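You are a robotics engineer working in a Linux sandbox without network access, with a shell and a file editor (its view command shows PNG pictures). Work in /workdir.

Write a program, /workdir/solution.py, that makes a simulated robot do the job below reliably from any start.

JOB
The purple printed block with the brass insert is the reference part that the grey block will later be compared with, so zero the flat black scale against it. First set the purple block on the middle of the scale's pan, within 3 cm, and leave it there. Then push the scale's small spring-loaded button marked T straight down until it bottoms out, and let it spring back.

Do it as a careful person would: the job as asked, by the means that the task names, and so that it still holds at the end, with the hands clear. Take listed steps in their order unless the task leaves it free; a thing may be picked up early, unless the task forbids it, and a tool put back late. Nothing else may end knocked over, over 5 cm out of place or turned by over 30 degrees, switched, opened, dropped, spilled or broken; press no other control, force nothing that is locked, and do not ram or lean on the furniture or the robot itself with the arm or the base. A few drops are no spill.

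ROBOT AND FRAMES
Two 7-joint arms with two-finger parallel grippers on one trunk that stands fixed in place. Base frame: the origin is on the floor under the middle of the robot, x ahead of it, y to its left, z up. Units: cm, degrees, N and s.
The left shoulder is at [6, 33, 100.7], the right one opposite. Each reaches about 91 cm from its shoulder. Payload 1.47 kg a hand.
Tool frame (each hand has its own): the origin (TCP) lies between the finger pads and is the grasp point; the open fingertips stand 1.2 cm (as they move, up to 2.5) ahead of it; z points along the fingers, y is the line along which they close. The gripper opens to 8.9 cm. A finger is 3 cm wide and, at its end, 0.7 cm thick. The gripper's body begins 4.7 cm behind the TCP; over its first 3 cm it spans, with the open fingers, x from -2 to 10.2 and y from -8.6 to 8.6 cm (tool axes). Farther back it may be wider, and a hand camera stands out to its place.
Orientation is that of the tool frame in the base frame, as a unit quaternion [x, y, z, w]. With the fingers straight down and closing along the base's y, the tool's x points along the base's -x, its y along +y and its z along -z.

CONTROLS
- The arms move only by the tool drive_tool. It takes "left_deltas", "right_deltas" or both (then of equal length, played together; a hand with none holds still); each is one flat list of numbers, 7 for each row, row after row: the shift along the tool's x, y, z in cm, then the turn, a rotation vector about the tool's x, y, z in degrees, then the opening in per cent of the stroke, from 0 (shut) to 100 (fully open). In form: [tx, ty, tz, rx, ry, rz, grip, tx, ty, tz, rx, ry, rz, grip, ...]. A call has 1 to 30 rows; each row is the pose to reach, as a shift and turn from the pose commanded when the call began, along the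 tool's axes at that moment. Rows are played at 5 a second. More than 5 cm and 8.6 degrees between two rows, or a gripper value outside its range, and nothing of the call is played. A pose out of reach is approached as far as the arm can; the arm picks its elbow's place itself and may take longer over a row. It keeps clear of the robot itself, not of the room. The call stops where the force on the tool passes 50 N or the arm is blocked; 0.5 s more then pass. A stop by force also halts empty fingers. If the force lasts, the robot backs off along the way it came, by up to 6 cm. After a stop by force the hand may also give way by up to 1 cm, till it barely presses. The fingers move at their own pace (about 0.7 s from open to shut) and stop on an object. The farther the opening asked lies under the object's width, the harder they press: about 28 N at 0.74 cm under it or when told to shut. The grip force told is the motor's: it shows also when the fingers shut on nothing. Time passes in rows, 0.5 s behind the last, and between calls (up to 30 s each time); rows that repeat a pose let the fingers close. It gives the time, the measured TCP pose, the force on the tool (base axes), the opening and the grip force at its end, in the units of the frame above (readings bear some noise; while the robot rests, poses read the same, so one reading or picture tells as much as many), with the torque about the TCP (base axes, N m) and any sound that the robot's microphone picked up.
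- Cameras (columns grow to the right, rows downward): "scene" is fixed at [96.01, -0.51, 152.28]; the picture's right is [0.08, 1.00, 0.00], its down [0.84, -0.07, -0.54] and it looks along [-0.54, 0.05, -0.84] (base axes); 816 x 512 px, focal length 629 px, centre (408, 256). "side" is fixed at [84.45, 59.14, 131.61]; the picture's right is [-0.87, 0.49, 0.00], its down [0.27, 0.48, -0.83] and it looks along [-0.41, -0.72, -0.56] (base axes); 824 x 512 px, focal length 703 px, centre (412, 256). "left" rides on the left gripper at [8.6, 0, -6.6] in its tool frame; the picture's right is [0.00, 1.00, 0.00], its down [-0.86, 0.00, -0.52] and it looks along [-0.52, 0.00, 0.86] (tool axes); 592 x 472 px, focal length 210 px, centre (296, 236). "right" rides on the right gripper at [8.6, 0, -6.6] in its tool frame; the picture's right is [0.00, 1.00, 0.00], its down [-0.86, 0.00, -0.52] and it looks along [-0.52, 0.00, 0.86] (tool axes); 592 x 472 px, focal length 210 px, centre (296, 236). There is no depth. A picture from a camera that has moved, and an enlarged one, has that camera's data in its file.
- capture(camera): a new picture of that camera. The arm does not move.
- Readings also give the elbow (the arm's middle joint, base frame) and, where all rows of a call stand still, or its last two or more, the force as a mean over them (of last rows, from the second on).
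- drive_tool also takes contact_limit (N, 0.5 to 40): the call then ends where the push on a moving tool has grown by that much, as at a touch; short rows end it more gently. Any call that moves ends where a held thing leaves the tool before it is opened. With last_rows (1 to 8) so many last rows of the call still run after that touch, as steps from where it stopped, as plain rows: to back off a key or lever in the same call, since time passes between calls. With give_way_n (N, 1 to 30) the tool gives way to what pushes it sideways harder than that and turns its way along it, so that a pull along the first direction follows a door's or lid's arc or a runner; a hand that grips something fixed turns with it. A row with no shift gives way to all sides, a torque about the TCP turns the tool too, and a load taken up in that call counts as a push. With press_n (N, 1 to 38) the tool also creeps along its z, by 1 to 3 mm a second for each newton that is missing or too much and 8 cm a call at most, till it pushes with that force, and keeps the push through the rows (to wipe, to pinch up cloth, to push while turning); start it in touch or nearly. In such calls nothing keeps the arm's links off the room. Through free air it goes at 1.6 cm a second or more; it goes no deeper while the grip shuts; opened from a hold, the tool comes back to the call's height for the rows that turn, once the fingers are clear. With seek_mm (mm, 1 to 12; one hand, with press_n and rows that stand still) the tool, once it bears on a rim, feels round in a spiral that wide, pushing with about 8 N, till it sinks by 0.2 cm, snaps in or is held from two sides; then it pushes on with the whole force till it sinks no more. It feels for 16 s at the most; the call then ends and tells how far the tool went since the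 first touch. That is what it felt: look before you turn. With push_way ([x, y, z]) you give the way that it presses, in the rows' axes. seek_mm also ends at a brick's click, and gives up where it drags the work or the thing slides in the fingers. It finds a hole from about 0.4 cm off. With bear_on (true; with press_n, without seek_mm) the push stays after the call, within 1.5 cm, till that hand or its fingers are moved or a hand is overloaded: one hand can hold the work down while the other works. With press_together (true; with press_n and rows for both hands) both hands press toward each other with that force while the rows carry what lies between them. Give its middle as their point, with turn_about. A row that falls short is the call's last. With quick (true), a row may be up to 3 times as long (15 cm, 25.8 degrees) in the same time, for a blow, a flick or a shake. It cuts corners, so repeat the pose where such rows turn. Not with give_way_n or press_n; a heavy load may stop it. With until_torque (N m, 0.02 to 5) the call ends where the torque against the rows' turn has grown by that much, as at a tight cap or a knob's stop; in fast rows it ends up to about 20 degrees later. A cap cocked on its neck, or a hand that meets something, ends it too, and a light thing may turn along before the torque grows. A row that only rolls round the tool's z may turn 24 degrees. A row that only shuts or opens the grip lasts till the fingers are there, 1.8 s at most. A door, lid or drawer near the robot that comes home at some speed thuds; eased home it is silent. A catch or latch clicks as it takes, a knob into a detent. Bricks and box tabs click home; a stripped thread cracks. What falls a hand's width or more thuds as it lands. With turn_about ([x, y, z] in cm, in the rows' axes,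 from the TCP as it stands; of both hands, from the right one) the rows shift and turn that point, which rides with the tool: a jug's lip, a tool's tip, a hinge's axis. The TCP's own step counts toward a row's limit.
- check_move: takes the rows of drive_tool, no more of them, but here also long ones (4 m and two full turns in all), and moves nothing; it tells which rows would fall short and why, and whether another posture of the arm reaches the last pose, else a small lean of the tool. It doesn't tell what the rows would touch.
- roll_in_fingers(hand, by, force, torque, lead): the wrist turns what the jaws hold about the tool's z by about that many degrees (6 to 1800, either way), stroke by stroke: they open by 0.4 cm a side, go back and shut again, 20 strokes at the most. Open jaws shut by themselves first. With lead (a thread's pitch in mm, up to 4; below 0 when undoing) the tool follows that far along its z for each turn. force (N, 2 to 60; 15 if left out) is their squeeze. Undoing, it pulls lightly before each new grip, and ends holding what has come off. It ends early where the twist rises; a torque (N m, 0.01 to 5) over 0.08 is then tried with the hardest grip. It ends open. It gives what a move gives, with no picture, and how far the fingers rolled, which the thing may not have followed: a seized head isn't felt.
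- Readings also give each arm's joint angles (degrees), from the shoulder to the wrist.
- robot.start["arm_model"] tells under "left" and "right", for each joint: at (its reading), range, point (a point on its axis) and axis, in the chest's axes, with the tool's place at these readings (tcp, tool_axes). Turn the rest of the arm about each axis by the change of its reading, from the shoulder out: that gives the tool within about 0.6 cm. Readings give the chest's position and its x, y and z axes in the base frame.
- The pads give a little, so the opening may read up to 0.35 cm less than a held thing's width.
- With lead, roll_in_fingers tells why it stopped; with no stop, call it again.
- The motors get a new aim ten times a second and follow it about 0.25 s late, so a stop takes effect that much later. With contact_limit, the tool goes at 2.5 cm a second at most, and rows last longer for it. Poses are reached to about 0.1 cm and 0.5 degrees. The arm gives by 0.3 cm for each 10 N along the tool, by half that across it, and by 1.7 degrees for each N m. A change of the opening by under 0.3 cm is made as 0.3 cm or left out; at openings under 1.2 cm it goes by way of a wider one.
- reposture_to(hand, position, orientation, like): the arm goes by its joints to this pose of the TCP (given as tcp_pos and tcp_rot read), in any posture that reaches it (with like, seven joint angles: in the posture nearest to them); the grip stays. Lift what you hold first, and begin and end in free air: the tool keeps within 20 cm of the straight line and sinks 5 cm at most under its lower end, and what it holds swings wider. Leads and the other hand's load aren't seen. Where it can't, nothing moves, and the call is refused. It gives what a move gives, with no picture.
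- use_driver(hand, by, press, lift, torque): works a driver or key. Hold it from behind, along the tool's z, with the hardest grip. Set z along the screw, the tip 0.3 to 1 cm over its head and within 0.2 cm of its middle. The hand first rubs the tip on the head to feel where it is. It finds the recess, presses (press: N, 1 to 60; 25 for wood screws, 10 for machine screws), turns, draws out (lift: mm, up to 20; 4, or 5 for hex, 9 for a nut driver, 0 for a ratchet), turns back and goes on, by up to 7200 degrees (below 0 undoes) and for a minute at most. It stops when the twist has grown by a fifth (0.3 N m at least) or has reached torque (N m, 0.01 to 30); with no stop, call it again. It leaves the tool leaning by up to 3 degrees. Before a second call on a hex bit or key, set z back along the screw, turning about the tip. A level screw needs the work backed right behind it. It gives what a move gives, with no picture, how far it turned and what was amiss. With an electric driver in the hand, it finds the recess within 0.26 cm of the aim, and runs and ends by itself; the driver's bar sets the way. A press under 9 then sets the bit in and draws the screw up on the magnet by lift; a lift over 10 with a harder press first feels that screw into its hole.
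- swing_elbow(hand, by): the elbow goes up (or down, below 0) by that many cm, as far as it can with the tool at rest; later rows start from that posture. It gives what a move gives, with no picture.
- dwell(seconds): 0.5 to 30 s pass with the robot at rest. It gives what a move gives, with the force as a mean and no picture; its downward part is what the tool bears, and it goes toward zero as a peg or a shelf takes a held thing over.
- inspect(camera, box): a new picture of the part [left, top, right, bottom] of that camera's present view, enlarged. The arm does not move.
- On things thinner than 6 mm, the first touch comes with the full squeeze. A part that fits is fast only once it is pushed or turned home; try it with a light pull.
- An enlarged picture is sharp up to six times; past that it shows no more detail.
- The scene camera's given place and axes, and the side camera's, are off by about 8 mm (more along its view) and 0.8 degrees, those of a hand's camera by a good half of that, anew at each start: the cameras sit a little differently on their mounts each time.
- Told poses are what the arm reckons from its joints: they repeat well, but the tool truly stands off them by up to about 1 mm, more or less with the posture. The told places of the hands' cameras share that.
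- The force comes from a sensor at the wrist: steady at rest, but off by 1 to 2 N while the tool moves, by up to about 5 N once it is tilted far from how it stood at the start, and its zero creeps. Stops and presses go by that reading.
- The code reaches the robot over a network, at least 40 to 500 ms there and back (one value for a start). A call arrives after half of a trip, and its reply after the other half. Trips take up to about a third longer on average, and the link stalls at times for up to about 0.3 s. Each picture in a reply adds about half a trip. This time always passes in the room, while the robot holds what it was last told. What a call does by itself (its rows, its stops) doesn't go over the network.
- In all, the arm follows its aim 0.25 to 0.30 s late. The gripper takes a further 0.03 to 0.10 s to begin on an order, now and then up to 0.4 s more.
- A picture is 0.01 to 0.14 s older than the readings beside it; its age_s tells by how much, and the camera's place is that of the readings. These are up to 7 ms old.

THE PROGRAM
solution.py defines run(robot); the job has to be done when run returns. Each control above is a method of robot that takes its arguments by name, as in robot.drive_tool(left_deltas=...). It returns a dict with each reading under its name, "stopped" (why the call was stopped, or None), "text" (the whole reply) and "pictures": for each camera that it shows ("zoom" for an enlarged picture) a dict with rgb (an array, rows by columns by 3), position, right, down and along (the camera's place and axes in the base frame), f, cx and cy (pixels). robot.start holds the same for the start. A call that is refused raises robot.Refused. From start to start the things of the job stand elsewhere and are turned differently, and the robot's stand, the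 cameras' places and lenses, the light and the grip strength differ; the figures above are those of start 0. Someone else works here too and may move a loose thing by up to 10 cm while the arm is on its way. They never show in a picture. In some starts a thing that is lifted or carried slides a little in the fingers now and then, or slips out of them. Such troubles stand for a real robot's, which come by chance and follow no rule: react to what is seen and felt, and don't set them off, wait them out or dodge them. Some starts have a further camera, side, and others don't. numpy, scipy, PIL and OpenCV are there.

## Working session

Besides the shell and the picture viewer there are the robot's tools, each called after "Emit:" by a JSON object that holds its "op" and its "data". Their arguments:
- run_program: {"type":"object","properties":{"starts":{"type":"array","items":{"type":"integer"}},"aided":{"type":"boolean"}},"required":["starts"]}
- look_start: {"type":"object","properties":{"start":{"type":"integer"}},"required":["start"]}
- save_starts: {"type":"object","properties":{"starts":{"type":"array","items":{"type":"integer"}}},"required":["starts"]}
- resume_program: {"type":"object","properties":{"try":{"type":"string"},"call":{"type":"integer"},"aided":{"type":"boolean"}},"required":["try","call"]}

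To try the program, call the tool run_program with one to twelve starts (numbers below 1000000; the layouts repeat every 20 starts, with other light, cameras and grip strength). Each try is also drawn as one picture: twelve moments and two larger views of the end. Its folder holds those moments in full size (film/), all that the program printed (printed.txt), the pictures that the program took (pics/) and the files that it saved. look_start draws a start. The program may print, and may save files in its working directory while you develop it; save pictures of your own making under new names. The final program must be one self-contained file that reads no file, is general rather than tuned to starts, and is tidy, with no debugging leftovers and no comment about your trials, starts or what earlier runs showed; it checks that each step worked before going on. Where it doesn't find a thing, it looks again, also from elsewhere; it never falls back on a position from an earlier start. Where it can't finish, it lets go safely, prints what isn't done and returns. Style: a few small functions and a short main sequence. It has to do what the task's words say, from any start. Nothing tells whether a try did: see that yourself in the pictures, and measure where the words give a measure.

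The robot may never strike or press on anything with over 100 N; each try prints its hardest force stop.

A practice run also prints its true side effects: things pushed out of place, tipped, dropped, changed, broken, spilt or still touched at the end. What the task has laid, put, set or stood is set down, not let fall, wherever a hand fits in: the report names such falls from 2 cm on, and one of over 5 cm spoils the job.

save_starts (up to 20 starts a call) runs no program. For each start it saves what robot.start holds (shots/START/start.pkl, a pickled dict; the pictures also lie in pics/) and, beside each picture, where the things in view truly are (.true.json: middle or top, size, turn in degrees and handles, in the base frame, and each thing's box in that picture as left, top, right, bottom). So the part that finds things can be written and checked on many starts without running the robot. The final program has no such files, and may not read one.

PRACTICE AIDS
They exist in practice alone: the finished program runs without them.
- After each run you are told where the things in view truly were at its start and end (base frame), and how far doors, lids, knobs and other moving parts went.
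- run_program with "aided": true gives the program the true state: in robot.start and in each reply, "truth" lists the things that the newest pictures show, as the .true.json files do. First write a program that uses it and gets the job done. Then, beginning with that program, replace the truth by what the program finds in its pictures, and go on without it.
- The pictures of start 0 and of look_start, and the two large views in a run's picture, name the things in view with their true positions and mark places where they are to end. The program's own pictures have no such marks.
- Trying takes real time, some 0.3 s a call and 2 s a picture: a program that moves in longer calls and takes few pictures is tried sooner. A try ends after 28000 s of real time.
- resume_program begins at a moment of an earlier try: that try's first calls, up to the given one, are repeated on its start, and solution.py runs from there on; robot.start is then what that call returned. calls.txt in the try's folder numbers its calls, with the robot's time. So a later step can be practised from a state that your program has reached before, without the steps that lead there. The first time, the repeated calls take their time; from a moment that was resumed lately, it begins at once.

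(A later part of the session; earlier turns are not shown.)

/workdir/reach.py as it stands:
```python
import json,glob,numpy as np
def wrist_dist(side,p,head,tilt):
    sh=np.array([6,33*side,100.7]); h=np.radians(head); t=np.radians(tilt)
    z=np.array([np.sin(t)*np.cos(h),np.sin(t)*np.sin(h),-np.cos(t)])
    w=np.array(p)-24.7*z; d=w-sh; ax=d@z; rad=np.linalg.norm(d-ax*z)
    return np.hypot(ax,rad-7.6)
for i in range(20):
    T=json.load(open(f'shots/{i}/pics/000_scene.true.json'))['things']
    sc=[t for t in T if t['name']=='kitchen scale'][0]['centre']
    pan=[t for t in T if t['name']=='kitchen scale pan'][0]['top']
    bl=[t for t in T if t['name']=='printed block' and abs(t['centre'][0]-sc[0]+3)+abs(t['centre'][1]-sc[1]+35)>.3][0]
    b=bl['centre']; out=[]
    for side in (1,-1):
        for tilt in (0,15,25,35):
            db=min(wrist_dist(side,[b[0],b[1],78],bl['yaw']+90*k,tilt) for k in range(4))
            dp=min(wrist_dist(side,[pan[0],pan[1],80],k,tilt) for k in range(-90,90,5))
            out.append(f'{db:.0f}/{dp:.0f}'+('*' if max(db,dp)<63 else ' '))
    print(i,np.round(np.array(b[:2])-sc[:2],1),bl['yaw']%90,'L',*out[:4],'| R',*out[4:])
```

View /workdir/tmp/m1.png

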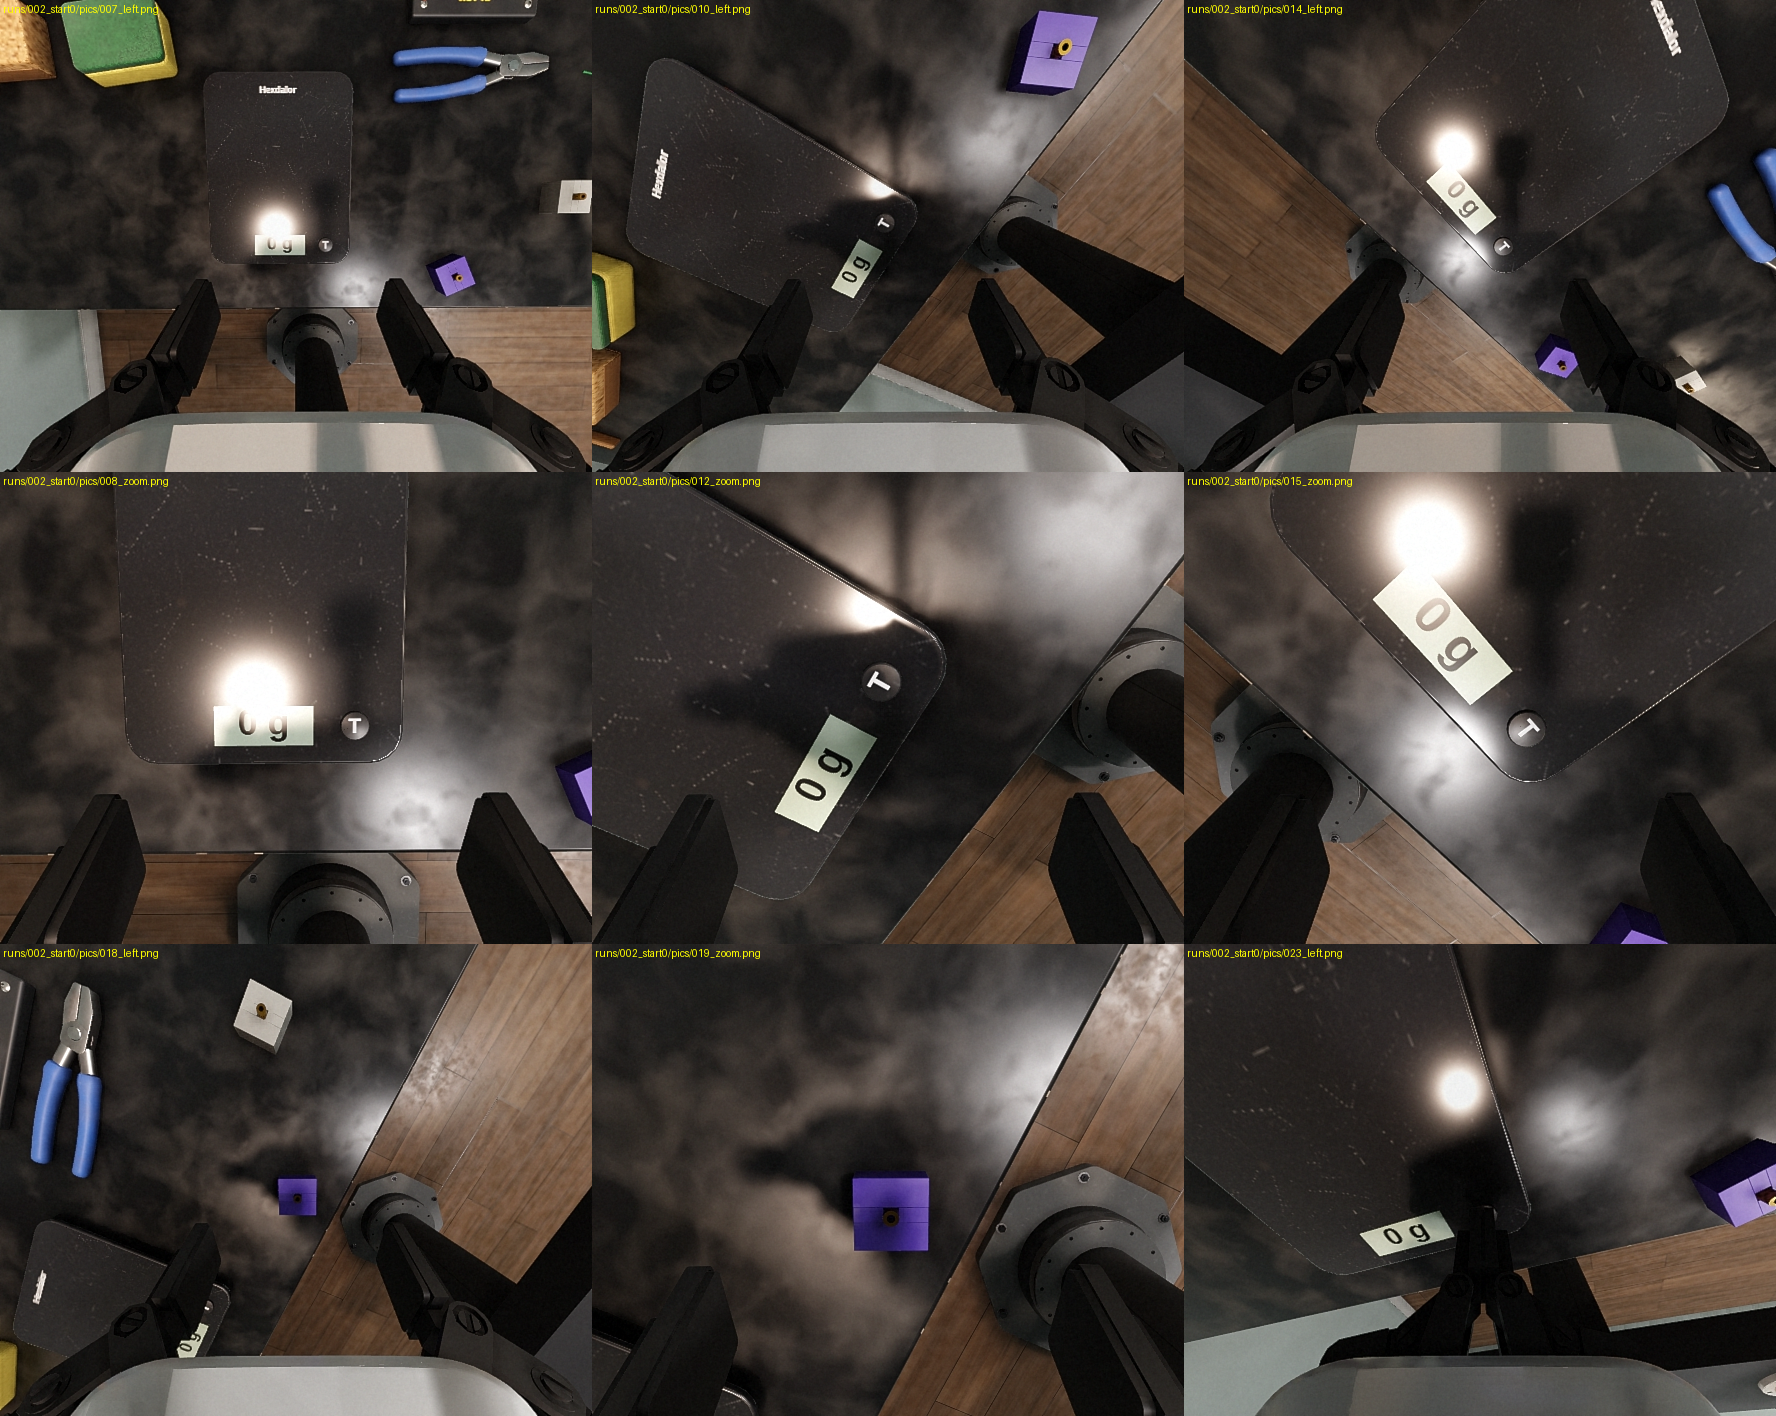

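```bash
cd /workdir; cat > devlib.py <<'E'
import json, glob, pickle, numpy as np, cv2
from PIL import Image
def load(png):
    d=json.load(open(png[:-4]+'.json'))
    d={k:(np.array(v) if isinstance(v,list) else v) for k,v in d.items()}
    d['rgb']=np.array(Image.open(png).convert('RGB')); return d
def truth(i):
    T=json.load(open(f'shots/{i}/pics/000_scene.true.json'))['things']
    sc=[t for t in T if t['name']=='kitchen scale'][0]['centre']
    bl=[t for t in T if t['name']=='printed block' and abs(t['centre'][0]-sc[0]+3)+abs(t['centre'][1]-sc[1]+35)>.3][0]
    return np.array(sc),np.array(bl['centre']),bl['yaw']
def proj(p,P):
    d=(np.asarray(P,float)-p['position'])@np.array([p['right'],p['down'],p['along']]).T
    return d[...,:2]/d[...,2:]*p['f']+[p['cx'],p['cy']]
E
cat > t1.py <<'E'
from devlib import *
P='runs/002_start0/pics/'
out=[]
for n in ['008_zoom','012_zoom','015_zoom']:
    p=load(P+n+'.png')
    u,v=np.meshgrid(np.arange(-5,9,.02),np.arange(-3,3,.02))
    W=np.stack([59.4-v,10-u,np.full_like(u,76.8)],-1)
    m=(proj(p,W)-.5).astype(np.float32)
    im=cv2.remap(p['rgb'],m[...,0],m[...,1],cv2.INTER_CUBIC)
    im[::50,::3]=(255,0,0); im[::3,::50]=(255,0,0)
    out.append(im)
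Image.fromarray(np.vstack(out)).save('tmp/m1.png')
for i in range(20):
    sc,b,yaw=truth(i); s=pickle.load(open(f'shots/{i}/start.pkl','rb'))
    row=[]
    for c,p in s['pictures'].items():
        u,v=proj(p,b+[0,0,1]).astype(int); r=int(p['f']*2.5/np.linalg.norm(b-p['position']))
        if not(r<u<p['rgb'].shape[1]-r and r<v<p['rgb'].shape[0]-r): row.append('-'); continue
        h=cv2.cvtColor(p['rgb'][v-r:v+r,u-r:u+r],cv2.COLOR_RGB2HSV).reshape(-1,3)
        h=h[(h[:,0]>110)&(h[:,0]<155)&(h[:,1]>60)&(h[:,2]>40)]
        row.append(f'{c} H{np.percentile(h[:,0],[5,50,95]).astype(int)} S{int(np.median(h[:,1]))} V{int(np.median(h[:,2]))}' if len(h)>10 else c+' none')
    print(i,*row)
from reach import wrist_dist
print(wrist_dist(1,[80,-20,80],-20,20))
E
python3 t1.py | grep -v ' L '
```

```text
0 scene H[129 130 131] S129 V148 right H[129 130 133] S141 V148 left H[130 131 134] S143 V162 side H[130 131 134] S110 V158
1 scene H[125 126 127] S128 V180 right H[125 128 129] S145 V176 left H[124 127 130] S147 V168 side H[126 130 131] S121 V166
2 scene H[128 129 131] S89 V175 right H[126 129 130] S151 V147 left H[127 130 133] S143 V159 side H[127 129 132] S133 V138
3 scene H[127 129 131] S104 V177 right H[125 126 128] S152 V190 - side H[127 129 130] S152 V141
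4 scene H[126 127 128] S129 V163 right H[124 127 129] S151 V151 left H[125 127 129] S153 V151 side H[124 128 128] S142 V152
5 scene H[125 129 130] S135 V144 right H[127 128 130] S148 V148 left H[128 128 130] S148 V168 side H[126 126 128] S68 V160
6 scene H[123 127 128] S148 V193 right H[128 130 131] S136 V205 left H[125 128 129] S147 V215 side H[127 128 130] S75 V204
7 scene H[124 126 127] S98 V192 right H[124 128 129] S139 V206 left H[124 128 131] S150 V172 side H[122 126 127] S136 V219
8 scene H[128 131 133] S76 V207 right H[126 128 133] S151 V66 left H[129 130 132] S141 V185 side H[125 128 129] S136 V180
9 scene H[131 132 135] S120 V198 right H[128 133 137] S127 V174 - side H[129 134 138] S134 V152
10 scene H[124 126 128] S187 V47 right H[127 129 132] S135 V147 left H[127 128 131] S140 V175 side H[125 128 130] S152 V154
11 scene H[127 128 129] S157 V145 right H[126 128 130] S153 V174 left H[126 129 132] S150 V181 side H[133 134 136] S64 V170
12 scene H[126 126 127] S156 V135 right H[125 128 130] S151 V162 left H[125 127 128] S156 V148 side H[130 131 133] S128 V134
13 scene H[130 132 133] S71 V214 right H[125 128 129] S131 V181 left H[127 131 135] S135 V206 side H[126 136 138] S65 V204
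14 scene H[129 130 133] S141 V133 right H[127 131 133] S138 V140 left H[131 131 133] S149 V121 side H[128 129 131] S132 V159
15 scene H[124 129 132] S111 V167 right H[125 129 130] S138 V222 left H[128 132 134] S132 V197 side H[127 128 128] S165 V140
16 scene H[129 130 131] S69 V169 right H[123 126 128] S140 V181 left H[126 128 130] S147 V173 side H[128 129 131] S138 V142
17 scene H[124 125 131] S132 V166 right H[123 125 126] S144 V187 left H[125 127 129] S147 V150 side H[127 128 129] S133 V149
18 scene H[131 131 134] S108 V145 right H[128 129 133] S148 V153 left none side H[131 132 135] S112 V169
19 scene H[126 129 131] S133 V178 right H[125 131 136] S129 V195 left H[128 129 133] S139 V194 side H[125 132 136] S75 V109
75.73448277320641
```

View /workdir/tmp/m1.png

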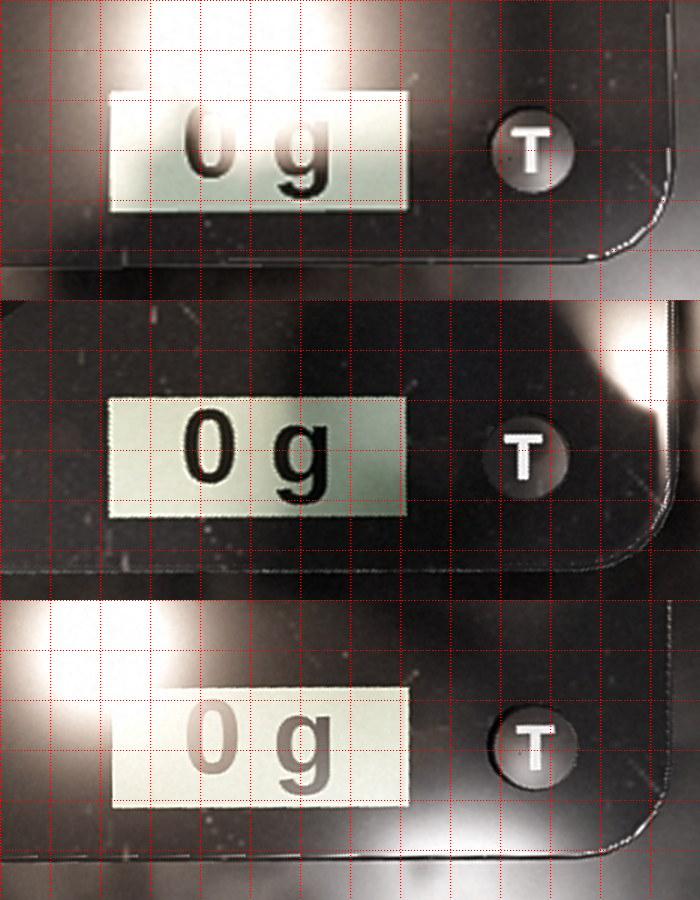

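```bash
cd /workdir; cat > main.py <<'E'
"""Set the purple block on the middle of the scale's pan, then zero the scale with its T button.

Units are cm, degrees and N. A thing's place is [x, y, z, yaw] in the base frame: the block's lies
in the middle of its underside, the scale's in the middle of its display, with x toward the pan.
A hand's heading is the way its camera sticks out; its tilt leans the fingers that same way.
"""
from itertools import islice, product

import cv2
import numpy as np
from scipy.optimize import least_squares
from scipy.spatial.transform import Rotation

BLOCK = np.array([3.8, 3.8, 2.0])
DISPLAY_LONG, DISPLAY_SHORT = 6.0, 2.4
BUTTON, PAN = (0, -5.5, 0.3), (10.4, 0, 0)              # from the scale's place
SCALE_MIDDLE, SCALE_HALF, SCALE_HEIGHT = (8.6, 0), (11.0, 8.5), 1.8
BUTTON_TRAVEL = 0.2

STROKE, GRASP_GAP = 8.9, 6.2
TIP_SHUT, TIP_AT_GRASP_GAP, FINGER_WIDTH = 2.4, 2.0, 3.0  # tips: how far ahead of the TCP
PADS, IN_VIEW = (0, 0, 1.2), (2.5, 0, 9.3)              # in the tool frame
WRIST_BACK, WRIST_ASIDE, WRIST_REACH = 24.7, 7.6, 62.0
HOVER, CARRY = 9.0, 4.0                                 # empty TCP, carried block: over the bench
UP = np.array([0, 0, 1.0])


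class Unfinished(Exception):
    """The job can't go on."""


# ---------------------------------------------------------------- geometry

def wrap(angle, period=360):
    return (angle + period / 2) % period - period / 2


def apart(a, b):
    return np.hypot(a[0] - b[0], a[1] - b[1])


def to_base(place, points):
    return Rotation.from_euler("z", place[3], degrees=True).apply(points) + place[:3]


def tool_frame(heading, tilt):
    return Rotation.from_euler("ZYX", [heading, -tilt, 180], degrees=True)


def off_scale(scale, points):
    """How far points lie outside the scale's outline; below 0 inside it."""
    local = Rotation.from_euler("z", -scale[3], degrees=True).apply(points - scale[:3])
    return (np.abs(local[..., :2] - SCALE_MIDDLE) - SCALE_HALF).max(-1)


def camera_axes(pic):
    return np.array([pic["right"], pic["down"], pic["along"]])


def project(pic, points):
    seen = (points - pic["position"]) @ camera_axes(pic).T
    return seen[..., :2] / seen[..., 2:] * pic["f"] + [pic["cx"] - 0.5, pic["cy"] - 0.5]


def rays(pic, pixels):
    """The lines of sight through pixels, each as long as it takes to sink by 1 cm."""
    flat = (pixels - np.array([pic["cx"] - 0.5, pic["cy"] - 0.5])) / pic["f"]
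    sight = np.c_[flat, np.ones(len(flat))] @ camera_axes(pic)
    return sight / np.maximum(-sight[:, 2:], 1e-3)


def top_view(pic, place, half_x, half_y, step):
    """The level patch round a place as seen from above (x up, y left), and its pixels' x and y."""
    x, y = np.meshgrid(np.arange(half_x, -half_x - step / 2, -step),
                       np.arange(half_y, -half_y - step / 2, -step), indexing="ij")
    pixels = project(pic, to_base(place, np.c_[x.ravel(), y.ravel(), np.zeros(x.size)]))
    pixels = pixels.reshape(*x.shape, 2).astype(np.float32)
    return cv2.remap(pic["rgb"], pixels, None, cv2.INTER_LINEAR), x, y


# ---------------------------------------------------------------- seeing

def outlines(mask, shortest):
    found = cv2.findContours(mask.astype(np.uint8), cv2.RETR_LIST, cv2.CHAIN_APPROX_NONE)[0]
    return [outline[:, 0] for outline in found if len(outline) >= shortest]


def display_place(pic, outline):
    """Where a bright outline lies if it has the display's shape; its size gives the distance."""
    flat = (rays(pic, outline)[:, :2] * 100).astype(np.float32)
    middle, (long, short), yaw = cv2.minAreaRect(flat)
    if long >= short:
        yaw += 90
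    short, long = sorted([long, short])
    if short < 1 or abs(long / short * DISPLAY_SHORT / DISPLAY_LONG - 1) > 0.12:
        return None
    if cv2.contourArea(flat) < 0.85 * long * short:
        return None
    drop = 100 * (DISPLAY_LONG + DISPLAY_SHORT) / (long + short)
    return np.r_[pic["position"] + drop * np.r_[np.array(middle) / 100, -1], yaw]


def t_likeness(pic, scale):
    """How well the spot where this scale has its button matches a white T."""
    patch, x, y = top_view(pic, np.r_[to_base(scale, BUTTON), scale[3]], 1.0, 1.0, 0.05)
    letter = (abs(x) < 0.46) & ((abs(y) < 0.11) | ((x > 0.24) & (abs(y) < 0.41)))
    blur = 0.6 * np.linalg.norm(scale[:3] - pic["position"]) / pic["f"] / 0.05
    letter = cv2.GaussianBlur(letter.astype(np.float32), (0, 0), blur + 0.5)[8:-8, 8:-8]
    return cv2.matchTemplate(patch[..., 1].astype(np.float32), letter, cv2.TM_CCOEFF_NORMED).max()


def find_scale(pic):
    """The scale's place from its display and the T beside it, or None."""
    found = []
    for level in range(50, 240, 15):
        for outline in outlines(pic["rgb"][..., 1] > level, 50):
            place = display_place(pic, outline)
            if place is not None and 8 < pic["position"][2] - place[2] < 110:
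                found += [(t_likeness(pic, p), p) for p in (place, place + [0, 0, 0, 180])]
    found = sorted((f for f in found if f[0] > 0.7), key=lambda f: -f[0])
    if not found:
        return None
    best = found[0][1]
    offsets = [np.r_[p[:3] - best[:3], wrap(p[3] - best[3])] for _, p in found if apart(p, best) < 3]
    return best + np.median(offsets, axis=0)


def fit_block(pic, outline, floor):
    """The place of the block on that floor which best fills an outline, and the misfit in cm."""
    angles = np.radians(np.arange(0, 360, 10))
    ways = np.array([np.cos(angles), np.sin(angles)])
    extent = (outline @ ways).max(0) + 0.3
    corners = np.array(list(product((-0.5, 0.5), (-0.5, 0.5), (0, 1)))) * BLOCK
    guess = pic["position"] + rays(pic, outline).mean(0) * (pic["position"][2] - floor - BLOCK[2] / 2)
    pixel = np.linalg.norm(guess - pic["position"]) / pic["f"]

    def misfit(q):
        drawn = project(pic, to_base(np.array([q[0], q[1], floor, q[2]]), corners))
        return ((drawn @ ways).max(0) - extent) * pixel

    fit = min((least_squares(misfit, [*guess[:2], yaw], x_scale=[1, 1, 30], max_nfev=20)
               for yaw in (0, 30, 60)), key=lambda f: f.cost)
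    return np.array([*fit.x[:2], floor, fit.x[2]]), np.sqrt(np.mean(fit.fun ** 2))


def find_block(pic, scale):
    """The purple block's place, on the bench or on the scale, or None."""
    hsv = cv2.cvtColor(cv2.GaussianBlur(pic["rgb"], (3, 3), 0), cv2.COLOR_RGB2HSV)
    purple = cv2.inRange(hsv, (119, 45, 30), (145, 255, 255)) & (
        255 * (hsv[..., 1].astype(int) * hsv[..., 2] > 18 * 255)).astype(np.uint8)
    purple = cv2.morphologyEx(purple, cv2.MORPH_OPEN, np.ones((3, 3), np.uint8))
    fits = []
    for outline in sorted(outlines(purple, 40), key=cv2.contourArea)[-6:]:
        if cv2.contourArea(outline) < 0.7 * cv2.contourArea(cv2.convexHull(outline)):
            continue
        block, misfit = fit_block(pic, outline, scale[2])
        if off_scale(scale, block[:3]) > 0:
            block, misfit = fit_block(pic, outline, scale[2] - SCALE_HEIGHT)
        if misfit < 0.35 and apart(block, scale) < 60:
            fits.append((misfit, block))
    return min(fits, key=lambda f: f[0])[1] if fits else None


def shows_zero(pic, scale):
    """Whether the display holds just two signs, of which the first is hollow: "0 g"."""
    patch, x, y = top_view(pic, scale, DISPLAY_SHORT / 2 - 0.15, DISPLAY_LONG / 2 - 0.2, 0.04)
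    grey = cv2.GaussianBlur(patch[..., 1], (3, 3), 0)
    shade = cv2.morphologyEx(grey, cv2.MORPH_BLACKHAT, np.ones((13, 13), np.uint8))
    ink = cv2.threshold(shade, 0, 1, cv2.THRESH_OTSU)[1]
    _, _, signs, _ = cv2.connectedComponentsWithStats(ink)
    signs = sorted(tuple(s) for s in signs[1:] if s[4] > 40)
    if len(signs) != 2:
        return False
    left, top, width, height, _ = signs[0]
    return not ink[top + height // 3:top + 2 * height // 3, left + width // 2].any()


def finger_room(pic, block, scale):
    """The free room round the fingers when they close along the block's y, and along its x."""
    patch, x, y = top_view(pic, block + [0, 0, BLOCK[2], 0], 7, 7, 0.1)
    taken = cv2.Canny(cv2.GaussianBlur(patch, (3, 3), 0), 70, 140) > 0
    if off_scale(scale, block[:3]) > 0:
        points = to_base(block, np.c_[x.ravel(), y.ravel(), np.zeros(x.size)])
        taken |= off_scale(scale, points).reshape(x.shape) < 0
    taken &= np.maximum(abs(x), abs(y)) > BLOCK[0] / 2 + 0.5
    room = 0.1 * cv2.distanceTransform((~taken).astype(np.uint8), cv2.DIST_L2, 3)
    return [room[(abs(a) < FINGER_WIDTH / 2) & (abs(abs(b) - GRASP_GAP / 2 - 0.5) < 0.5)].min()
            for a, b in ((x, y), (y, x))]


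# ---------------------------------------------------------------- moving

class Hand:
    """One arm, moved along straight lines; only one hand at a time is over the bench."""

    def __init__(self, robot, name):
        self.robot, self.name, self.reply = robot, name, robot.start
        self.side = 1 if name == "left" else -1
        self.shoulder = np.add(robot.start["chest position"], robot.start["arm_model"][name]["point"][0])
        self.gap, self.parked, self.other = STROKE, False, None

    def read(self, what):
        return np.array(self.reply[f"{self.name}_{what}"])

    def angles(self):
        """Heading and tilt; the heading runs over the turn that this wrist can make."""
        axes = Rotation.from_quat(self.read("tcp_rot")).as_matrix()
        heading = np.degrees(np.arctan2(axes[0, 1], -axes[1, 1]))
        return wrap(heading + 10 * self.side) - 10 * self.side, np.degrees(np.arcsin(axes[2, 0]))

    def bearing(self, point):
        return np.degrees(np.arctan2(point[1] - self.shoulder[1], point[0] - self.shoulder[0]))

    def reaches(self, position, heading, tilt):
        fingers = tool_frame(heading, tilt).apply(UP)
        wrist = position - WRIST_BACK * fingers - self.shoulder
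        along = wrist @ fingers
        return np.hypot(along, np.linalg.norm(wrist - along * fingers) - WRIST_ASIDE) < WRIST_REACH

    def drive(self, rows, **options):
        """Play rows of shift and turn; tells whether they ran to their end."""
        flat = [float(v) for row in rows for v in (*row, 100 * self.gap / STROKE)]
        self.reply = self.robot.drive_tool(**{f"{self.name}_deltas": flat}, **options)
        return not self.reply["stopped"]

    def move(self, position, heading=None, tilt=None, step=3.0, **options):
        start = np.r_[self.read("tcp_pos"), self.angles()]
        goal = np.r_[position, start[3:] if heading is None else (heading, tilt)]
        way = goal - start
        count = int(max(np.linalg.norm(way[:3]) / step, np.linalg.norm(way[3:]) / 7.5)) + 1
        poses = list(np.linspace(start, goal, count + 1)[1:]) + [goal]
        for first in range(0, len(poses), 30):
            here, back = self.read("tcp_pos"), Rotation.from_quat(self.read("tcp_rot")).inv()
            rows = [(*back.apply(p[:3] - here), *(back * tool_frame(*p[3:])).as_rotvec(degrees=True))
                    for p in poses[first:first + 30]]
            if not self.drive(rows, **options):
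                return False
        return True

    def move_to_height(self, z, **options):
        return self.move([*self.read("tcp_pos")[:2], z], **options)

    def grip(self, gap):
        self.gap = gap
        self.drive([np.zeros(6)] * 3)

    def park(self):
        if not self.parked:
            self.move_to_height(max(self.read("tcp_pos")[2], self.shoulder[2] - 5))
            self.parked = self.move(self.shoulder + [29, 12 * self.side, 2], self.angles()[0], 0)

    def travel(self, position, heading, tilt):
        """Go to a pose through free air; tells whether the hand got there."""
        self.other.park()
        self.parked = False
        if not self.move(position, heading, tilt):
            raise Unfinished(f"the {self.name} arm was stopped: {self.reply['stopped']}")
        return np.linalg.norm(self.read("tcp_pos") - position) < 1

    def picture(self):
        return self.robot.capture(camera=self.name)["pictures"][self.name]

    def close_up(self):
        """The middle of the camera's view, above the fingertips, at twice the size."""
        height, width = self.robot.start["pictures"][self.name]["rgb"].shape[:2]
        box = [width // 4, height // 6, 3 * width // 4, 2 * height // 3]
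        return self.robot.inspect(camera=self.name, box=box)["pictures"]["zoom"]


def over(point, tool_point, heading, tilt):
    """The pose that brings a point of the tool frame onto a point of the room."""
    return point - tool_frame(heading, tilt).apply(tool_point), heading, tilt


def nearest(hands, point):
    return min(hands, key=lambda hand: apart(hand.shoulder, point))


# ---------------------------------------------------------------- looking

def sightings(robot, hands, find):
    """Where the cameras see a thing: as they stand, then with each hand high over the bench."""
    for camera in sorted(robot.start["pictures"], key=lambda name: name not in ("left", "right")):
        yield find(robot.capture(camera=camera)["pictures"][camera])
    for hand, inward in product(hands, (35, 15)):
        hand.travel(hand.shoulder + [46, -inward * hand.side, 0], -15 * hand.side, 25)
        yield find(hand.picture())


def scale_views(hand, scale):
    """Look at the display from one side after another; gives the views that show it clearly."""
    panel = to_base(scale, np.multiply(BUTTON, 0.4))
    for turn in (0, 55, -55, -85, -28, 28, 85):
        hand.travel(*over(panel, IN_VIEW, hand.bearing(panel) + turn, 0))
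        pic = hand.close_up()
        seen = find_scale(pic)
        if seen is not None:
            yield seen, pic, hand.angles()[0]


def look_at_scale(robot, hands, last_seen):
    """The scale's place from close by, and whether it shows zero."""
    for guess in (g for source in ([last_seen], sightings(robot, hands, find_scale)) for g in source):
        if guess is not None:
            for scale, pic, _ in scale_views(nearest(hands, guess), guess):
                return scale, shows_zero(pic, scale)
    raise Unfinished("the scale was not found")


def look_at_block(robot, hands, scale):
    """The block's place from right above it, and the room for the fingers there."""
    for block in sightings(robot, hands, lambda pic: find_block(pic, scale)):
        for _ in range(3):
            if block is None:
                break
            guess = block
            views = [(hand, over(guess[:3] + BLOCK[2] * UP, IN_VIEW, hand.bearing(guess), 20)) for hand in hands]
            hand, pose = min(views, key=lambda v: (not v[0].reaches(*v[1]), v[0].parked))
            hand.travel(*pose)
            pic = hand.picture()
            block = find_block(pic, scale)
            if block is not None and apart(block, guess) < 2.5:
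                return block, finger_room(pic, block, scale)
    raise Unfinished("the purple block was not found")


def locate_button(hand, scale):
    """The top of the T button, from views with different headings, or None if they disagree.

    The error of the camera's mount turns with the heading while the button stays, so a fit
    tells the two apart.
    """
    views = list(islice(scale_views(hand, scale), 3))
    if len(views) < 2:
        return None
    seen = np.array([to_base(place, BUTTON) for place, _, _ in views])
    model = np.array([[1, np.exp(1j * np.radians(heading))] for _, _, heading in views])
    spots = seen[:, 0] + 1j * seen[:, 1]
    button, mount = np.linalg.lstsq(model, spots, rcond=None)[0]
    if abs(mount) > 1.5 or np.abs(model @ [button, mount] - spots).max() > 0.4:
        return None
    return np.array([button.real, button.imag, seen[:, 2].mean()])


# ---------------------------------------------------------------- the job's steps

def plan_transfer(hands, block, room, scale, blocked):
    """The hand, its pose at the block and its pose over the pan, as upright and free as can be.

    A hand that reaches the block but not the pan's middle leaves it on its own side of the
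    pan, for the other hand to take on.
    """
    pan, plans = to_base(scale, PAN), []
    for hand, quarter, tilt, short in product(hands, range(4), (0, 10, 20, 30), (0, 5.5)):
        twist = wrap(block[3] + 90 * quarter - hand.bearing(block))
        goal = to_base(np.r_[pan, hand.bearing(pan)], (-short, 0, 0))
        take = over(block[:3] + BLOCK[2] / 2 * UP, PADS, hand.bearing(block) + twist, tilt)
        leave = over(goal + BLOCK[2] / 2 * UP, PADS, hand.bearing(goal), tilt)
        if abs(twist) < 100 and apart(goal, block) > 1 and hand.reaches(*take) and hand.reaches(*leave):
            cost = (tilt + abs(twist) / 10 + 15 * hand.parked + 15 * short
                    + np.interp(room[quarter % 2], (0, 0.4, 1.2), (200, 60, 0))
                    + 300 * sum(abs(wrap(take[1] - heading, 180)) < 30 for heading in blocked))
            plans.append((cost, hand, take, leave))
    if not plans:
        raise Unfinished("the purple block or the pan is out of reach")
    return min(plans, key=lambda plan: plan[0])[1:]


def holds_block(hand):
    return abs(hand.read("finger_gap") - BLOCK[0]) < 0.6 and hand.read("grasp_force") > 5


def pick_up(hand, block, scale, take, blocked):
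    """Grip the block by its sides, just over what it stands on; tells whether it is held."""
    position, heading, tilt = take
    hand.gap = GRASP_GAP
    if not hand.travel([*position[:2], block[2] + HOVER], heading, tilt):
        return False
    seen = find_block(hand.picture(), scale)
    if seen is None or apart(seen, block) > 1.2 or abs(wrap(seen[3] - block[3], 90)) > 10:
        return False
    lean = np.radians(tilt)
    touch = block[2] + TIP_AT_GRASP_GAP * np.cos(lean) + FINGER_WIDTH / 2 * np.sin(lean)
    hand.move([*position[:2], touch + 3.8], heading, tilt)
    hand.move_to_height(touch - 1.2, step=0.25, contact_limit=3)
    height = hand.read("tcp_pos")[2]
    if height > touch + 0.9:
        blocked.append(heading)
        return False
    hand.move_to_height(height + 0.7)
    hand.grip(0)
    return holds_block(hand)


def set_down(hand, lowest):
    """Lower what the hand holds until it bears, and let go."""
    hand.move_to_height(lowest, step=0.2, contact_limit=3)
    hand.grip(GRASP_GAP)


def bring_block(hands, block, room, scale, blocked):
    hand, take, (position, heading, tilt) = plan_transfer(hands, block, room, scale, blocked)
    bench = scale[2] - SCALE_HEIGHT
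    if pick_up(hand, block, scale, take, blocked):
        on_bench = hand.read("tcp_pos")[2] - (block[2] - bench)
        try:
            if hand.move_to_height(on_bench + CARRY, step=1.0) and holds_block(hand):
                hand.move([*position[:2], on_bench + CARRY], heading, tilt, step=2.0)
        finally:
            if holds_block(hand):
                set_down(hand, on_bench - 0.5)
    if hand.gap == 0 and hand.read("finger_gap") > 0.5:
        hand.grip(GRASP_GAP)
    hand.move_to_height(scale[2] + HOVER)
    hand.grip(STROKE)


def push_button(hand, scale):
    """Push T straight down with the shut fingertips; tells whether it was felt to bottom out."""
    button = locate_button(hand, scale)
    if button is None:
        return False
    hand.gap, heading = 0, hand.bearing(button)
    bottom = button[2] - BUTTON_TRAVEL + TIP_SHUT
    pushed = False
    if hand.travel([*button[:2], bottom + 6], heading, 0):
        hand.grip(0)
        hand.move([*button[:2], bottom + 1.8], heading, 0, step=1.5)
        free = hand.read("ft_force")[2]
        hand.move([*button[:2], bottom - 1.5], heading, 0, step=0.12, contact_limit=6)
        hand.drive([np.zeros(6)] * 2)
        pushed = hand.read("ft_force")[2] - free > 4.5 and abs(hand.read("tcp_pos")[2] - bottom) < 1
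        hand.move_to_height(scale[2] + HOVER, step=1.5)
    hand.grip(STROKE)
    return pushed


def run(robot):
    hands = left, right = Hand(robot, "left"), Hand(robot, "right")
    left.other, right.other = right, left
    scale, blocked, placed, pushed = None, [], False, False
    try:
        for _ in range(12):
            scale, zero = look_at_scale(robot, hands, scale)
            block, room = look_at_block(robot, hands, scale)
            placed = apart(block, to_base(scale, PAN)) < 2
            if not placed:
                pushed = False
                bring_block(hands, block, room, scale, blocked)
            elif not (pushed and zero):
                pushed = push_button(nearest(hands, scale), scale)
            else:
                print("Done: the purple block is on the middle of the pan and the scale shows zero.")
                break
        else:
            raise Unfinished("too many tries failed")
    except (Unfinished, robot.Refused) as reason:
        print(f"Not done: {'zeroing the scale' if placed else 'placing the block, zeroing the scale'} ({reason}).")
    for hand in hands:
        hand.park()
E
cat > t2.py <<'E'
from devlib import *
import sys, time, main as M
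ids=[int(a) for a in sys.argv[1:]]
print(M.tool_frame(180,0).as_quat(), M.tool_frame(0,20).as_matrix().round(2))
for i in ids:
    sc,b,yaw=truth(i); s=pickle.load(open(f'shots/{i}/start.pkl','rb'))
    S=np.array([sc[0]-8.6,sc[1],76.8,0]); row=[]
    for c in ['left','right','scene','side']:
        if c not in s['pictures']: continue
        p=s['pictures'][c]
        t=time.time(); f=M.find_scale(p); t1=time.time(); g=M.find_block(p,S); t2=time.time()
        a='  --  '.ljust(22) if f is None else '%4.1f %4.1f %4.1f %4.0f T%.2f'%(*(f-S)[:3],M.wrap(f[3]),M.t_likeness(p,f))
        bb='  --  ' if g is None else '%4.1f %4.1f %3.0f'%(*(g[:2]-b[:2]),M.wrap(g[3]-yaw,90))
        row.append(f'{a:25s}; {bb:13s}|')
    print('%2d'%i,*row,'%.2f %.2f'%(t1-t,t2-t1))
E
python3 t2.py $(seq 0 19)
```

```text
[6.12323400e-17 1.00000000e+00 6.12323400e-17 3.74939946e-33] [[ 0.94 -0.    0.34]
 [ 0.   -1.   -0.  ]
 [ 0.34  0.   -0.94]]
 0  0.2  0.0 -0.3   -0 T0.95;  0.2  0.1   4| -0.7 -0.4 -0.0   -0 T0.96; -0.8 -0.1   0|  0.3 -0.6 -0.9    0 T0.93;  0.5 -0.3   4|  1.6  1.3  1.6    0 T0.82;  0.8 -1.1  -5| 0.05 0.02
 1 -0.4  0.1  1.1   -0 T0.97;  0.9 -1.1  -4| -1.3 -2.4  1.8    0 T0.96; -0.1  0.0  -2| -0.2  2.0  2.8   -0 T0.81; -1.8 -1.5   0|  0.2 -0.7  0.4   -0 T0.91; -0.1 -0.3   2| 0.04 0.01
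 2  0.2  0.6  0.3    0 T0.92;  0.8  0.4   0| -1.0 -2.0  0.9   -0 T0.97; -0.4 -0.0   2|  0.2 -0.3  0.8    1 T0.91; -0.4 -0.5   3|  0.1  0.2  0.1   -0 T0.84; -0.2 -0.2  -1| 0.04 0.02
 3  0.1  0.1 -0.1    0 T0.89;   --         | -0.6 -0.5  0.3   -0 T0.95; -0.2  0.1   0|  1.9  0.2 -0.1   -0 T0.95;  1.3  0.6  -2| -2.2  0.9 -2.4    1 T0.97; -0.9 -0.9   1| 0.03 0.01
 4 -0.2  0.3  1.0   -0 T0.95;  1.1 -1.1   6|  0.4  0.9 -0.6   -0 T0.91; -0.0  0.5   1|   --                     ; -0.0  0.9  -3|  0.6  0.4 -0.2   -0 T0.96;  0.4  0.5   3| 0.03 0.02
 5 -0.3  0.0  0.1    0 T0.93;  0.0  0.2  -4| -0.8 -1.0 -0.2    0 T0.96; -0.5  0.1  -0| -0.1  0.0  0.2    0 T0.96; -0.3  0.2   2|  0.2 -0.3 -0.6    0 T0.93;   --         | 0.04 0.02
 6  0.4  0.6  0.7    0 T0.90;  1.0  0.1  -2| -0.3 -1.0  0.7    0 T0.95; -0.1 -0.0   2| -0.4 -1.6  0.3    1 T0.93; -0.8 -1.0   3| -0.7  0.2 -0.4    0 T0.94; -0.9  0.2  -3| 0.04 0.02
 7  0.1  0.0  0.6    0 T0.94;  0.7 -0.5   1| -0.8 -0.1  1.2    0 T0.95;  0.2  0.5   0|   --                     ;  0.3 -1.0   1|  0.2 -0.7  0.5    0 T0.90; -0.2 -0.0  -1| 0.06 0.02
 8 -1.0  0.7  1.5    0 T0.92; -0.1  0.0  -5|   --                     ;   --         | -0.4 -1.7 -0.1    1 T0.93; -0.2 -1.7  -3|  0.6  0.2  0.3   -1 T0.96; -0.4  0.6   4| 0.03 0.02
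 9  0.6  0.3  0.0   -0 T0.86;   --         |  0.5 -0.5  0.0    0 T0.94;  0.8  0.1  -3|  0.2 -1.0  1.4    1 T0.93; -1.3 -0.6   4| -1.2  0.5  0.8   -0 T0.96; -0.7 -0.6  -1| 0.04 0.01
10   --                     ; -0.1 -0.2  -4| -1.2 -0.8  0.4   -0 T0.93; -0.5 -0.0  -0|  1.8 -1.4  1.0    0 T0.90;   --         |  0.8 -0.8  1.1    0 T0.96; -0.5 -0.1   5| 0.04 0.02
11 -0.3  0.8  0.7    0 T0.93;  0.1  0.5  -5|  0.2  0.5 -1.7    0 T0.95; -1.1 -0.4  -2|  0.4  1.1  0.8    0 T0.83;  0.2  0.5   3| -0.1 -0.9  0.4   -0 T0.85; -0.1 -0.8   1| 0.03 0.02
12  0.4  0.0  0.3   -0 T0.95;  0.6 -0.2   1|  0.3  0.9  0.2   -0 T0.92;  0.5  0.8   0|  1.4 -1.9  1.3   -0 T0.93;   --         |  0.8  0.9  0.8   -1 T0.84;   --         | 0.04 0.02
13 -0.3 -0.2  0.7    1 T0.97;  0.5 -0.3  -5| -0.3 -2.0  0.8   -0 T0.95;  0.4 -0.1   3| -0.1  0.3  1.7   -0 T0.87; -1.5 -0.0  -2| -0.3 -0.7  0.8   -0 T0.91; -0.7 -0.1   0| 0.04 0.02
14 -0.2 -0.1 -0.2    0 T0.98;   --         | -0.4 -1.7  2.0   -0 T0.95;  0.6  0.3   0| -0.9 -0.6 -0.5   -0 T0.92; -1.1 -0.3  -1|  0.3 -0.1  0.0   -0 T0.95; -0.1  0.3   5| 0.04 0.02
15 -0.8  0.5  1.0    0 T0.95;  0.1 -0.5  -2| -0.1 -0.2  0.4    0 T0.94;  0.2  0.5   3|  0.8  0.0  2.6    0 T0.94;  0.4  1.6   0| -0.8  0.2  0.1   -0 T0.91; -0.9  0.2  -1| 0.04 0.01
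16  0.6 -0.3 -1.1    0 T0.97;  0.0 -0.4   3| -0.7 -0.5  0.4    0 T0.94; -0.1  0.1  -0|   --                     ;   --         | -1.1 -0.6  0.2    1 T0.97; -1.3 -0.2   5| 0.03 0.02
17  0.7  0.4 -0.8    0 T0.96;  0.3  0.8  -5| -0.7 -1.3  1.4   -0 T0.94;  0.3 -0.2  -4|  3.7 -0.8  2.6    1 T0.93;   --         | -0.5 -0.3 -0.8    0 T0.96; -0.0 -0.7   1| 0.04 0.01
18 -2.9 -0.3  2.8    0 T0.85;   --         | -1.3 -1.6  0.4    0 T0.91; -0.9 -0.6   1|  2.1  1.3  1.7    0 T0.76;   --         |  0.3 -0.0  0.4   -0 T0.95; -0.5  0.4  -1| 0.04 0.02
19 -2.6  0.8  2.4   -0 T0.84; -0.2  0.2  -4|  0.7 -0.4 -0.6   -0 T0.94;  0.4 -0.6  -3|  1.6  1.2  0.9    0 T0.82;  1.5  0.4   1|  0.2  0.8  1.3   -0 T0.82; -0.2  1.4  -0| 0.04 0.02
```

```bash
cd /workdir; cat > harness.py <<'E'


# ======== development logging (not part of the final program)
_run = run
np.set_printoptions(precision=2, suppress=True, linewidth=200)
_T = {}
def _fmt(v):
    if isinstance(v, Hand): return v.name
    if isinstance(v, dict): return 'pic'
    if isinstance(v, (tuple, list)): return '(' + ', '.join(_fmt(a) for a in v) + ')'
    if isinstance(v, (float, np.floating)): return '%.2f' % v
    return str(v)
def _log(name):
    f = globals()[name]
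    def g(*a, **k):
        r = f(*a, **k)
        print('   ', name, '->', _fmt(r))
        return r
    globals()[name] = g
for _n in ['find_scale', 'find_block', 'finger_room', 'shows_zero', 'locate_button', 'plan_transfer', 'pick_up', 'push_button']:
    _log(_n)
class _Robot:
    def __init__(s, r): s.r = r; s.start = r.start; s.Refused = r.Refused; s.n = 0
    def __getattr__(s, name):
        f = getattr(s.r, name)
        def g(**k):
            r = f(**k); s.n += 1
            if name == 'drive_tool':
                h = 'left' if 'left_deltas' in k else 'right'
                print(f"{s.n:3d} t{r['time']} {h[0]} n{len(k[h+'_deltas'])//7} {r[h+'_tcp_pos']} F{r[h+'_ft_force']} g{r[h+'_finger_gap']}/{r[h+'_grasp_force']} j{[int(a) for a in r[h+'_joint angles']]}", r['stopped'] or '', r.get('sound', ''))
            for t in r.get('truth', []):
                if t['name'] in ('kitchen scale', 'printed block') or 'tare' in t['name']:
                    key = (t['name'], tuple(t['centre'][:2]), t.get('yaw'), t.get('tilt'))
                    if key not in _T:
                        _T[key] = 1; print('      TRUTH', t['name'], t['centre'], t.get('yaw'), t.get('tilt'))
            return r
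        return g
def run(robot):
    _run(_Robot(robot))
E
cat main.py harness.py > solution.py
```

```text
(no output)
```

Emit:
{"op": "run_program", "data": {"starts": [0], "aided": true}}

```text
start 0: the program ran to its end; ended at 83 s after 54 calls; force stops 0; side effects: none; picture: runs/003_start0/film.png
truly, at the start (base frame, cm): printed block middle [55.4, -11.5, 76.0], turned 115.0 degrees; kitchen scale pan top [69.8, 10.0, 76.8], turned -90.0 degrees; kitchen scale tare button middle [59.4, 4.5, 76.9], slid to -0.0 (shut 0.0, open 0.2); large brass insert middle [55.4, -11.5, 77.2], slid to 0.0 (shut 0.0, open 0.6); kitchen scale middle [68.0, 10.0, 75.9], turned -90.0 degrees; large brass insert middle [65.0, -25.0, 77.2], slid to 0.0 (shut 0.0, open 0.6); printed block middle [65.0, -25.0, 76.0], turned -90.0 degrees; sponge middle [82.0, 27.0, 76.6]; sanding block middle [82.0, 42.0, 76.5], turned -86.0 degrees; pliers middle [78.7, -12.2, 75.8], turned -86.0 degrees
truly, at the end (base frame, cm): printed block middle [61.2, -2.9, 76.0], turned 133.0 degrees; kitchen scale pan top [69.8, 10.0, 76.8], turned -90.0 degrees; kitchen scale tare button middle [59.4, 4.5, 76.9], slid to -0.0 (shut 0.0, open 0.2); large brass insert middle [65.0, -25.0, 77.2], slid to 0.0 (shut 0.0, open 0.6); printed block middle [65.0, -25.0, 76.0], turned -90.0 degrees
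truly, parts that move: kitchen scale tare button slides from 0 (shut) to 2 (open) mm: -0 at the start, -0 to -0 on the way, -0 at the end; large brass insert slides from 0 (shut) to 6 (open) mm: 0 at the start, 0 to 0 on the way, 0 at the end; press handle slides from 0 (shut) to 58 (open) mm: -0 at the start, -0 to -0 on the way, -0 at the end; insert press switch turns from -12 (shut) to 12 (open) degrees: -12 at the start, -12 to -12 on the way, -12 at the end
1, 0.1] g0.0/23.0 j[55, 55, -49, 67, 41, 73, -27]  
 20 t33.2 l n3 [64.85, 2.42, 85.59] F[-0.1, 0.2, 0.0] g8.88/0.0 j[55, 56, -49, 67, 40, 74, -26]  
 21 t34.9 l n5 [56.95, 8.69, 85.97] F[0.0, -0.1, -0.1] g8.88/0.1 j[73, 40, -59, 100, 39, 62, -25]  
    find_scale -> None
 23 t37.6 l n9 [57.21, 6.35, 86.06] F[-0.2, 0.0, -0.3] g8.88/0.0 j[77, 49, -67, 95, 48, 68, 28]  
    find_scale -> None
 25 t41.8 l n16 [58.86, 10.03, 85.97] F[0.0, 0.1, 0.2] g8.88/0.0 j[63, 37, -49, 97, 32, 60, -77]  
    find_scale -> [59.26 10.07 76.62  0.18]
    shows_zero -> True
    find_block -> [60.68 -3.17 74.82 37.88]
 28 t44.5 l n8 [56.03, -0.13, 84.79] F[-0.2, -0.3, 0.0] g8.88/0.0 j[82, 35, -53, 112, 51, 33, -34]  
    find_block -> None
    find_block -> None
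    find_block -> [61.5  -3.29 74.82 44.43]
 32 t46.3 l n2 [56.85, -0.31, 84.7] F[-0.2, -0.4, 0.0] g8.88/0.0 j[81, 36, -52, 110, 51, 33, -34]  
    find_block -> None
    find_block -> None
 35 t48.9 l n7 [52.06, -2.06, 100.71] F[0.0, -0.1, -0.5] g8.88/0.0 j[116, 32, -87, 112, 33, 45, 2]  
    find_block -> [61.27 -3.11 74.82 42.68]
 37 t51.2 l n7 [56.61, -0.06, 84.61] F[0.2, -0.5, -0.2] g8.88/0.1 j[81, 36, -52, 111, 51, 33, -34]  
    find_block -> None
 39 t54.2 l n10 [51.92, 18.03, 100.81] F[0.2, -0.3, -0.1] g8.88/0.0 j[133, 30, -121, 132, 39, 43, -25]  
    find_block -> [61.23 -3.15 74.82 43.96]
 41 t57.1 l n10 [56.64, -0.12, 84.62] F[0.0, 0.2, 0.2] g8.88/0.0 j[80, 35, -50, 111, 48, 32, -32]  
    find_block -> None
 43 t59.0 l n5 [56.64, -0.06, 95.7] F[0.2, -0.2, 0.1] g8.88/0.1 j[89, 26, -63, 107, 34, 44, -22]  
 44 t63.3 l n18 [35.12, 45.1, 102.6] F[0.4, 0.0, -0.2] g8.88/0.1 j[126, 35, -156, 136, 14, 77, -70]  
 45 t68.8 r n24 [51.93, 2.06, 100.68] F[-0.1, 0.4, -0.7] g8.88/0.0 j[54, 4, -14, 113, -14, 40, 34]  
    find_block -> [62.07 -2.96 74.82 41.68]
 47 t71.2 r n8 [57.26, -5.67, 84.71] F[-0.2, 0.3, -0.3] g8.88/0.0 j[39, 19, -11, 120, 9, 20, -7]  
    find_block -> None
 49 t73.8 r n8 [51.9, -18.0, 100.69] F[-0.1, 0.5, -0.5] g8.88/0.0 j[36, -15, -17, 134, -10, 35, 11]  
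    find_block -> [62.2  -2.75 74.82 40.88]
 51 t76.5 r n9 [57.43, -5.3, 84.67] F[-0.1, 0.2, -0.4] g8.88/0.1 j[41, 20, -12, 119, 11, 20, -8]  
    find_block -> None
Not done: placing the block, zeroing the scale (the purple block was not found).
 53 t78.4 r n5 [57.42, -5.33, 95.77] F[0.1, 0.5, -0.5] g8.88/0.1 j[43, 9, -15, 114, 3, 36, -2]  
 54 t82.5 r n17 [34.95, -44.97, 102.7] F[-0.1, 0.2, 0.2] g8.88/0.0 j[20, -40, -32, 135, -20, 80, -30]
```

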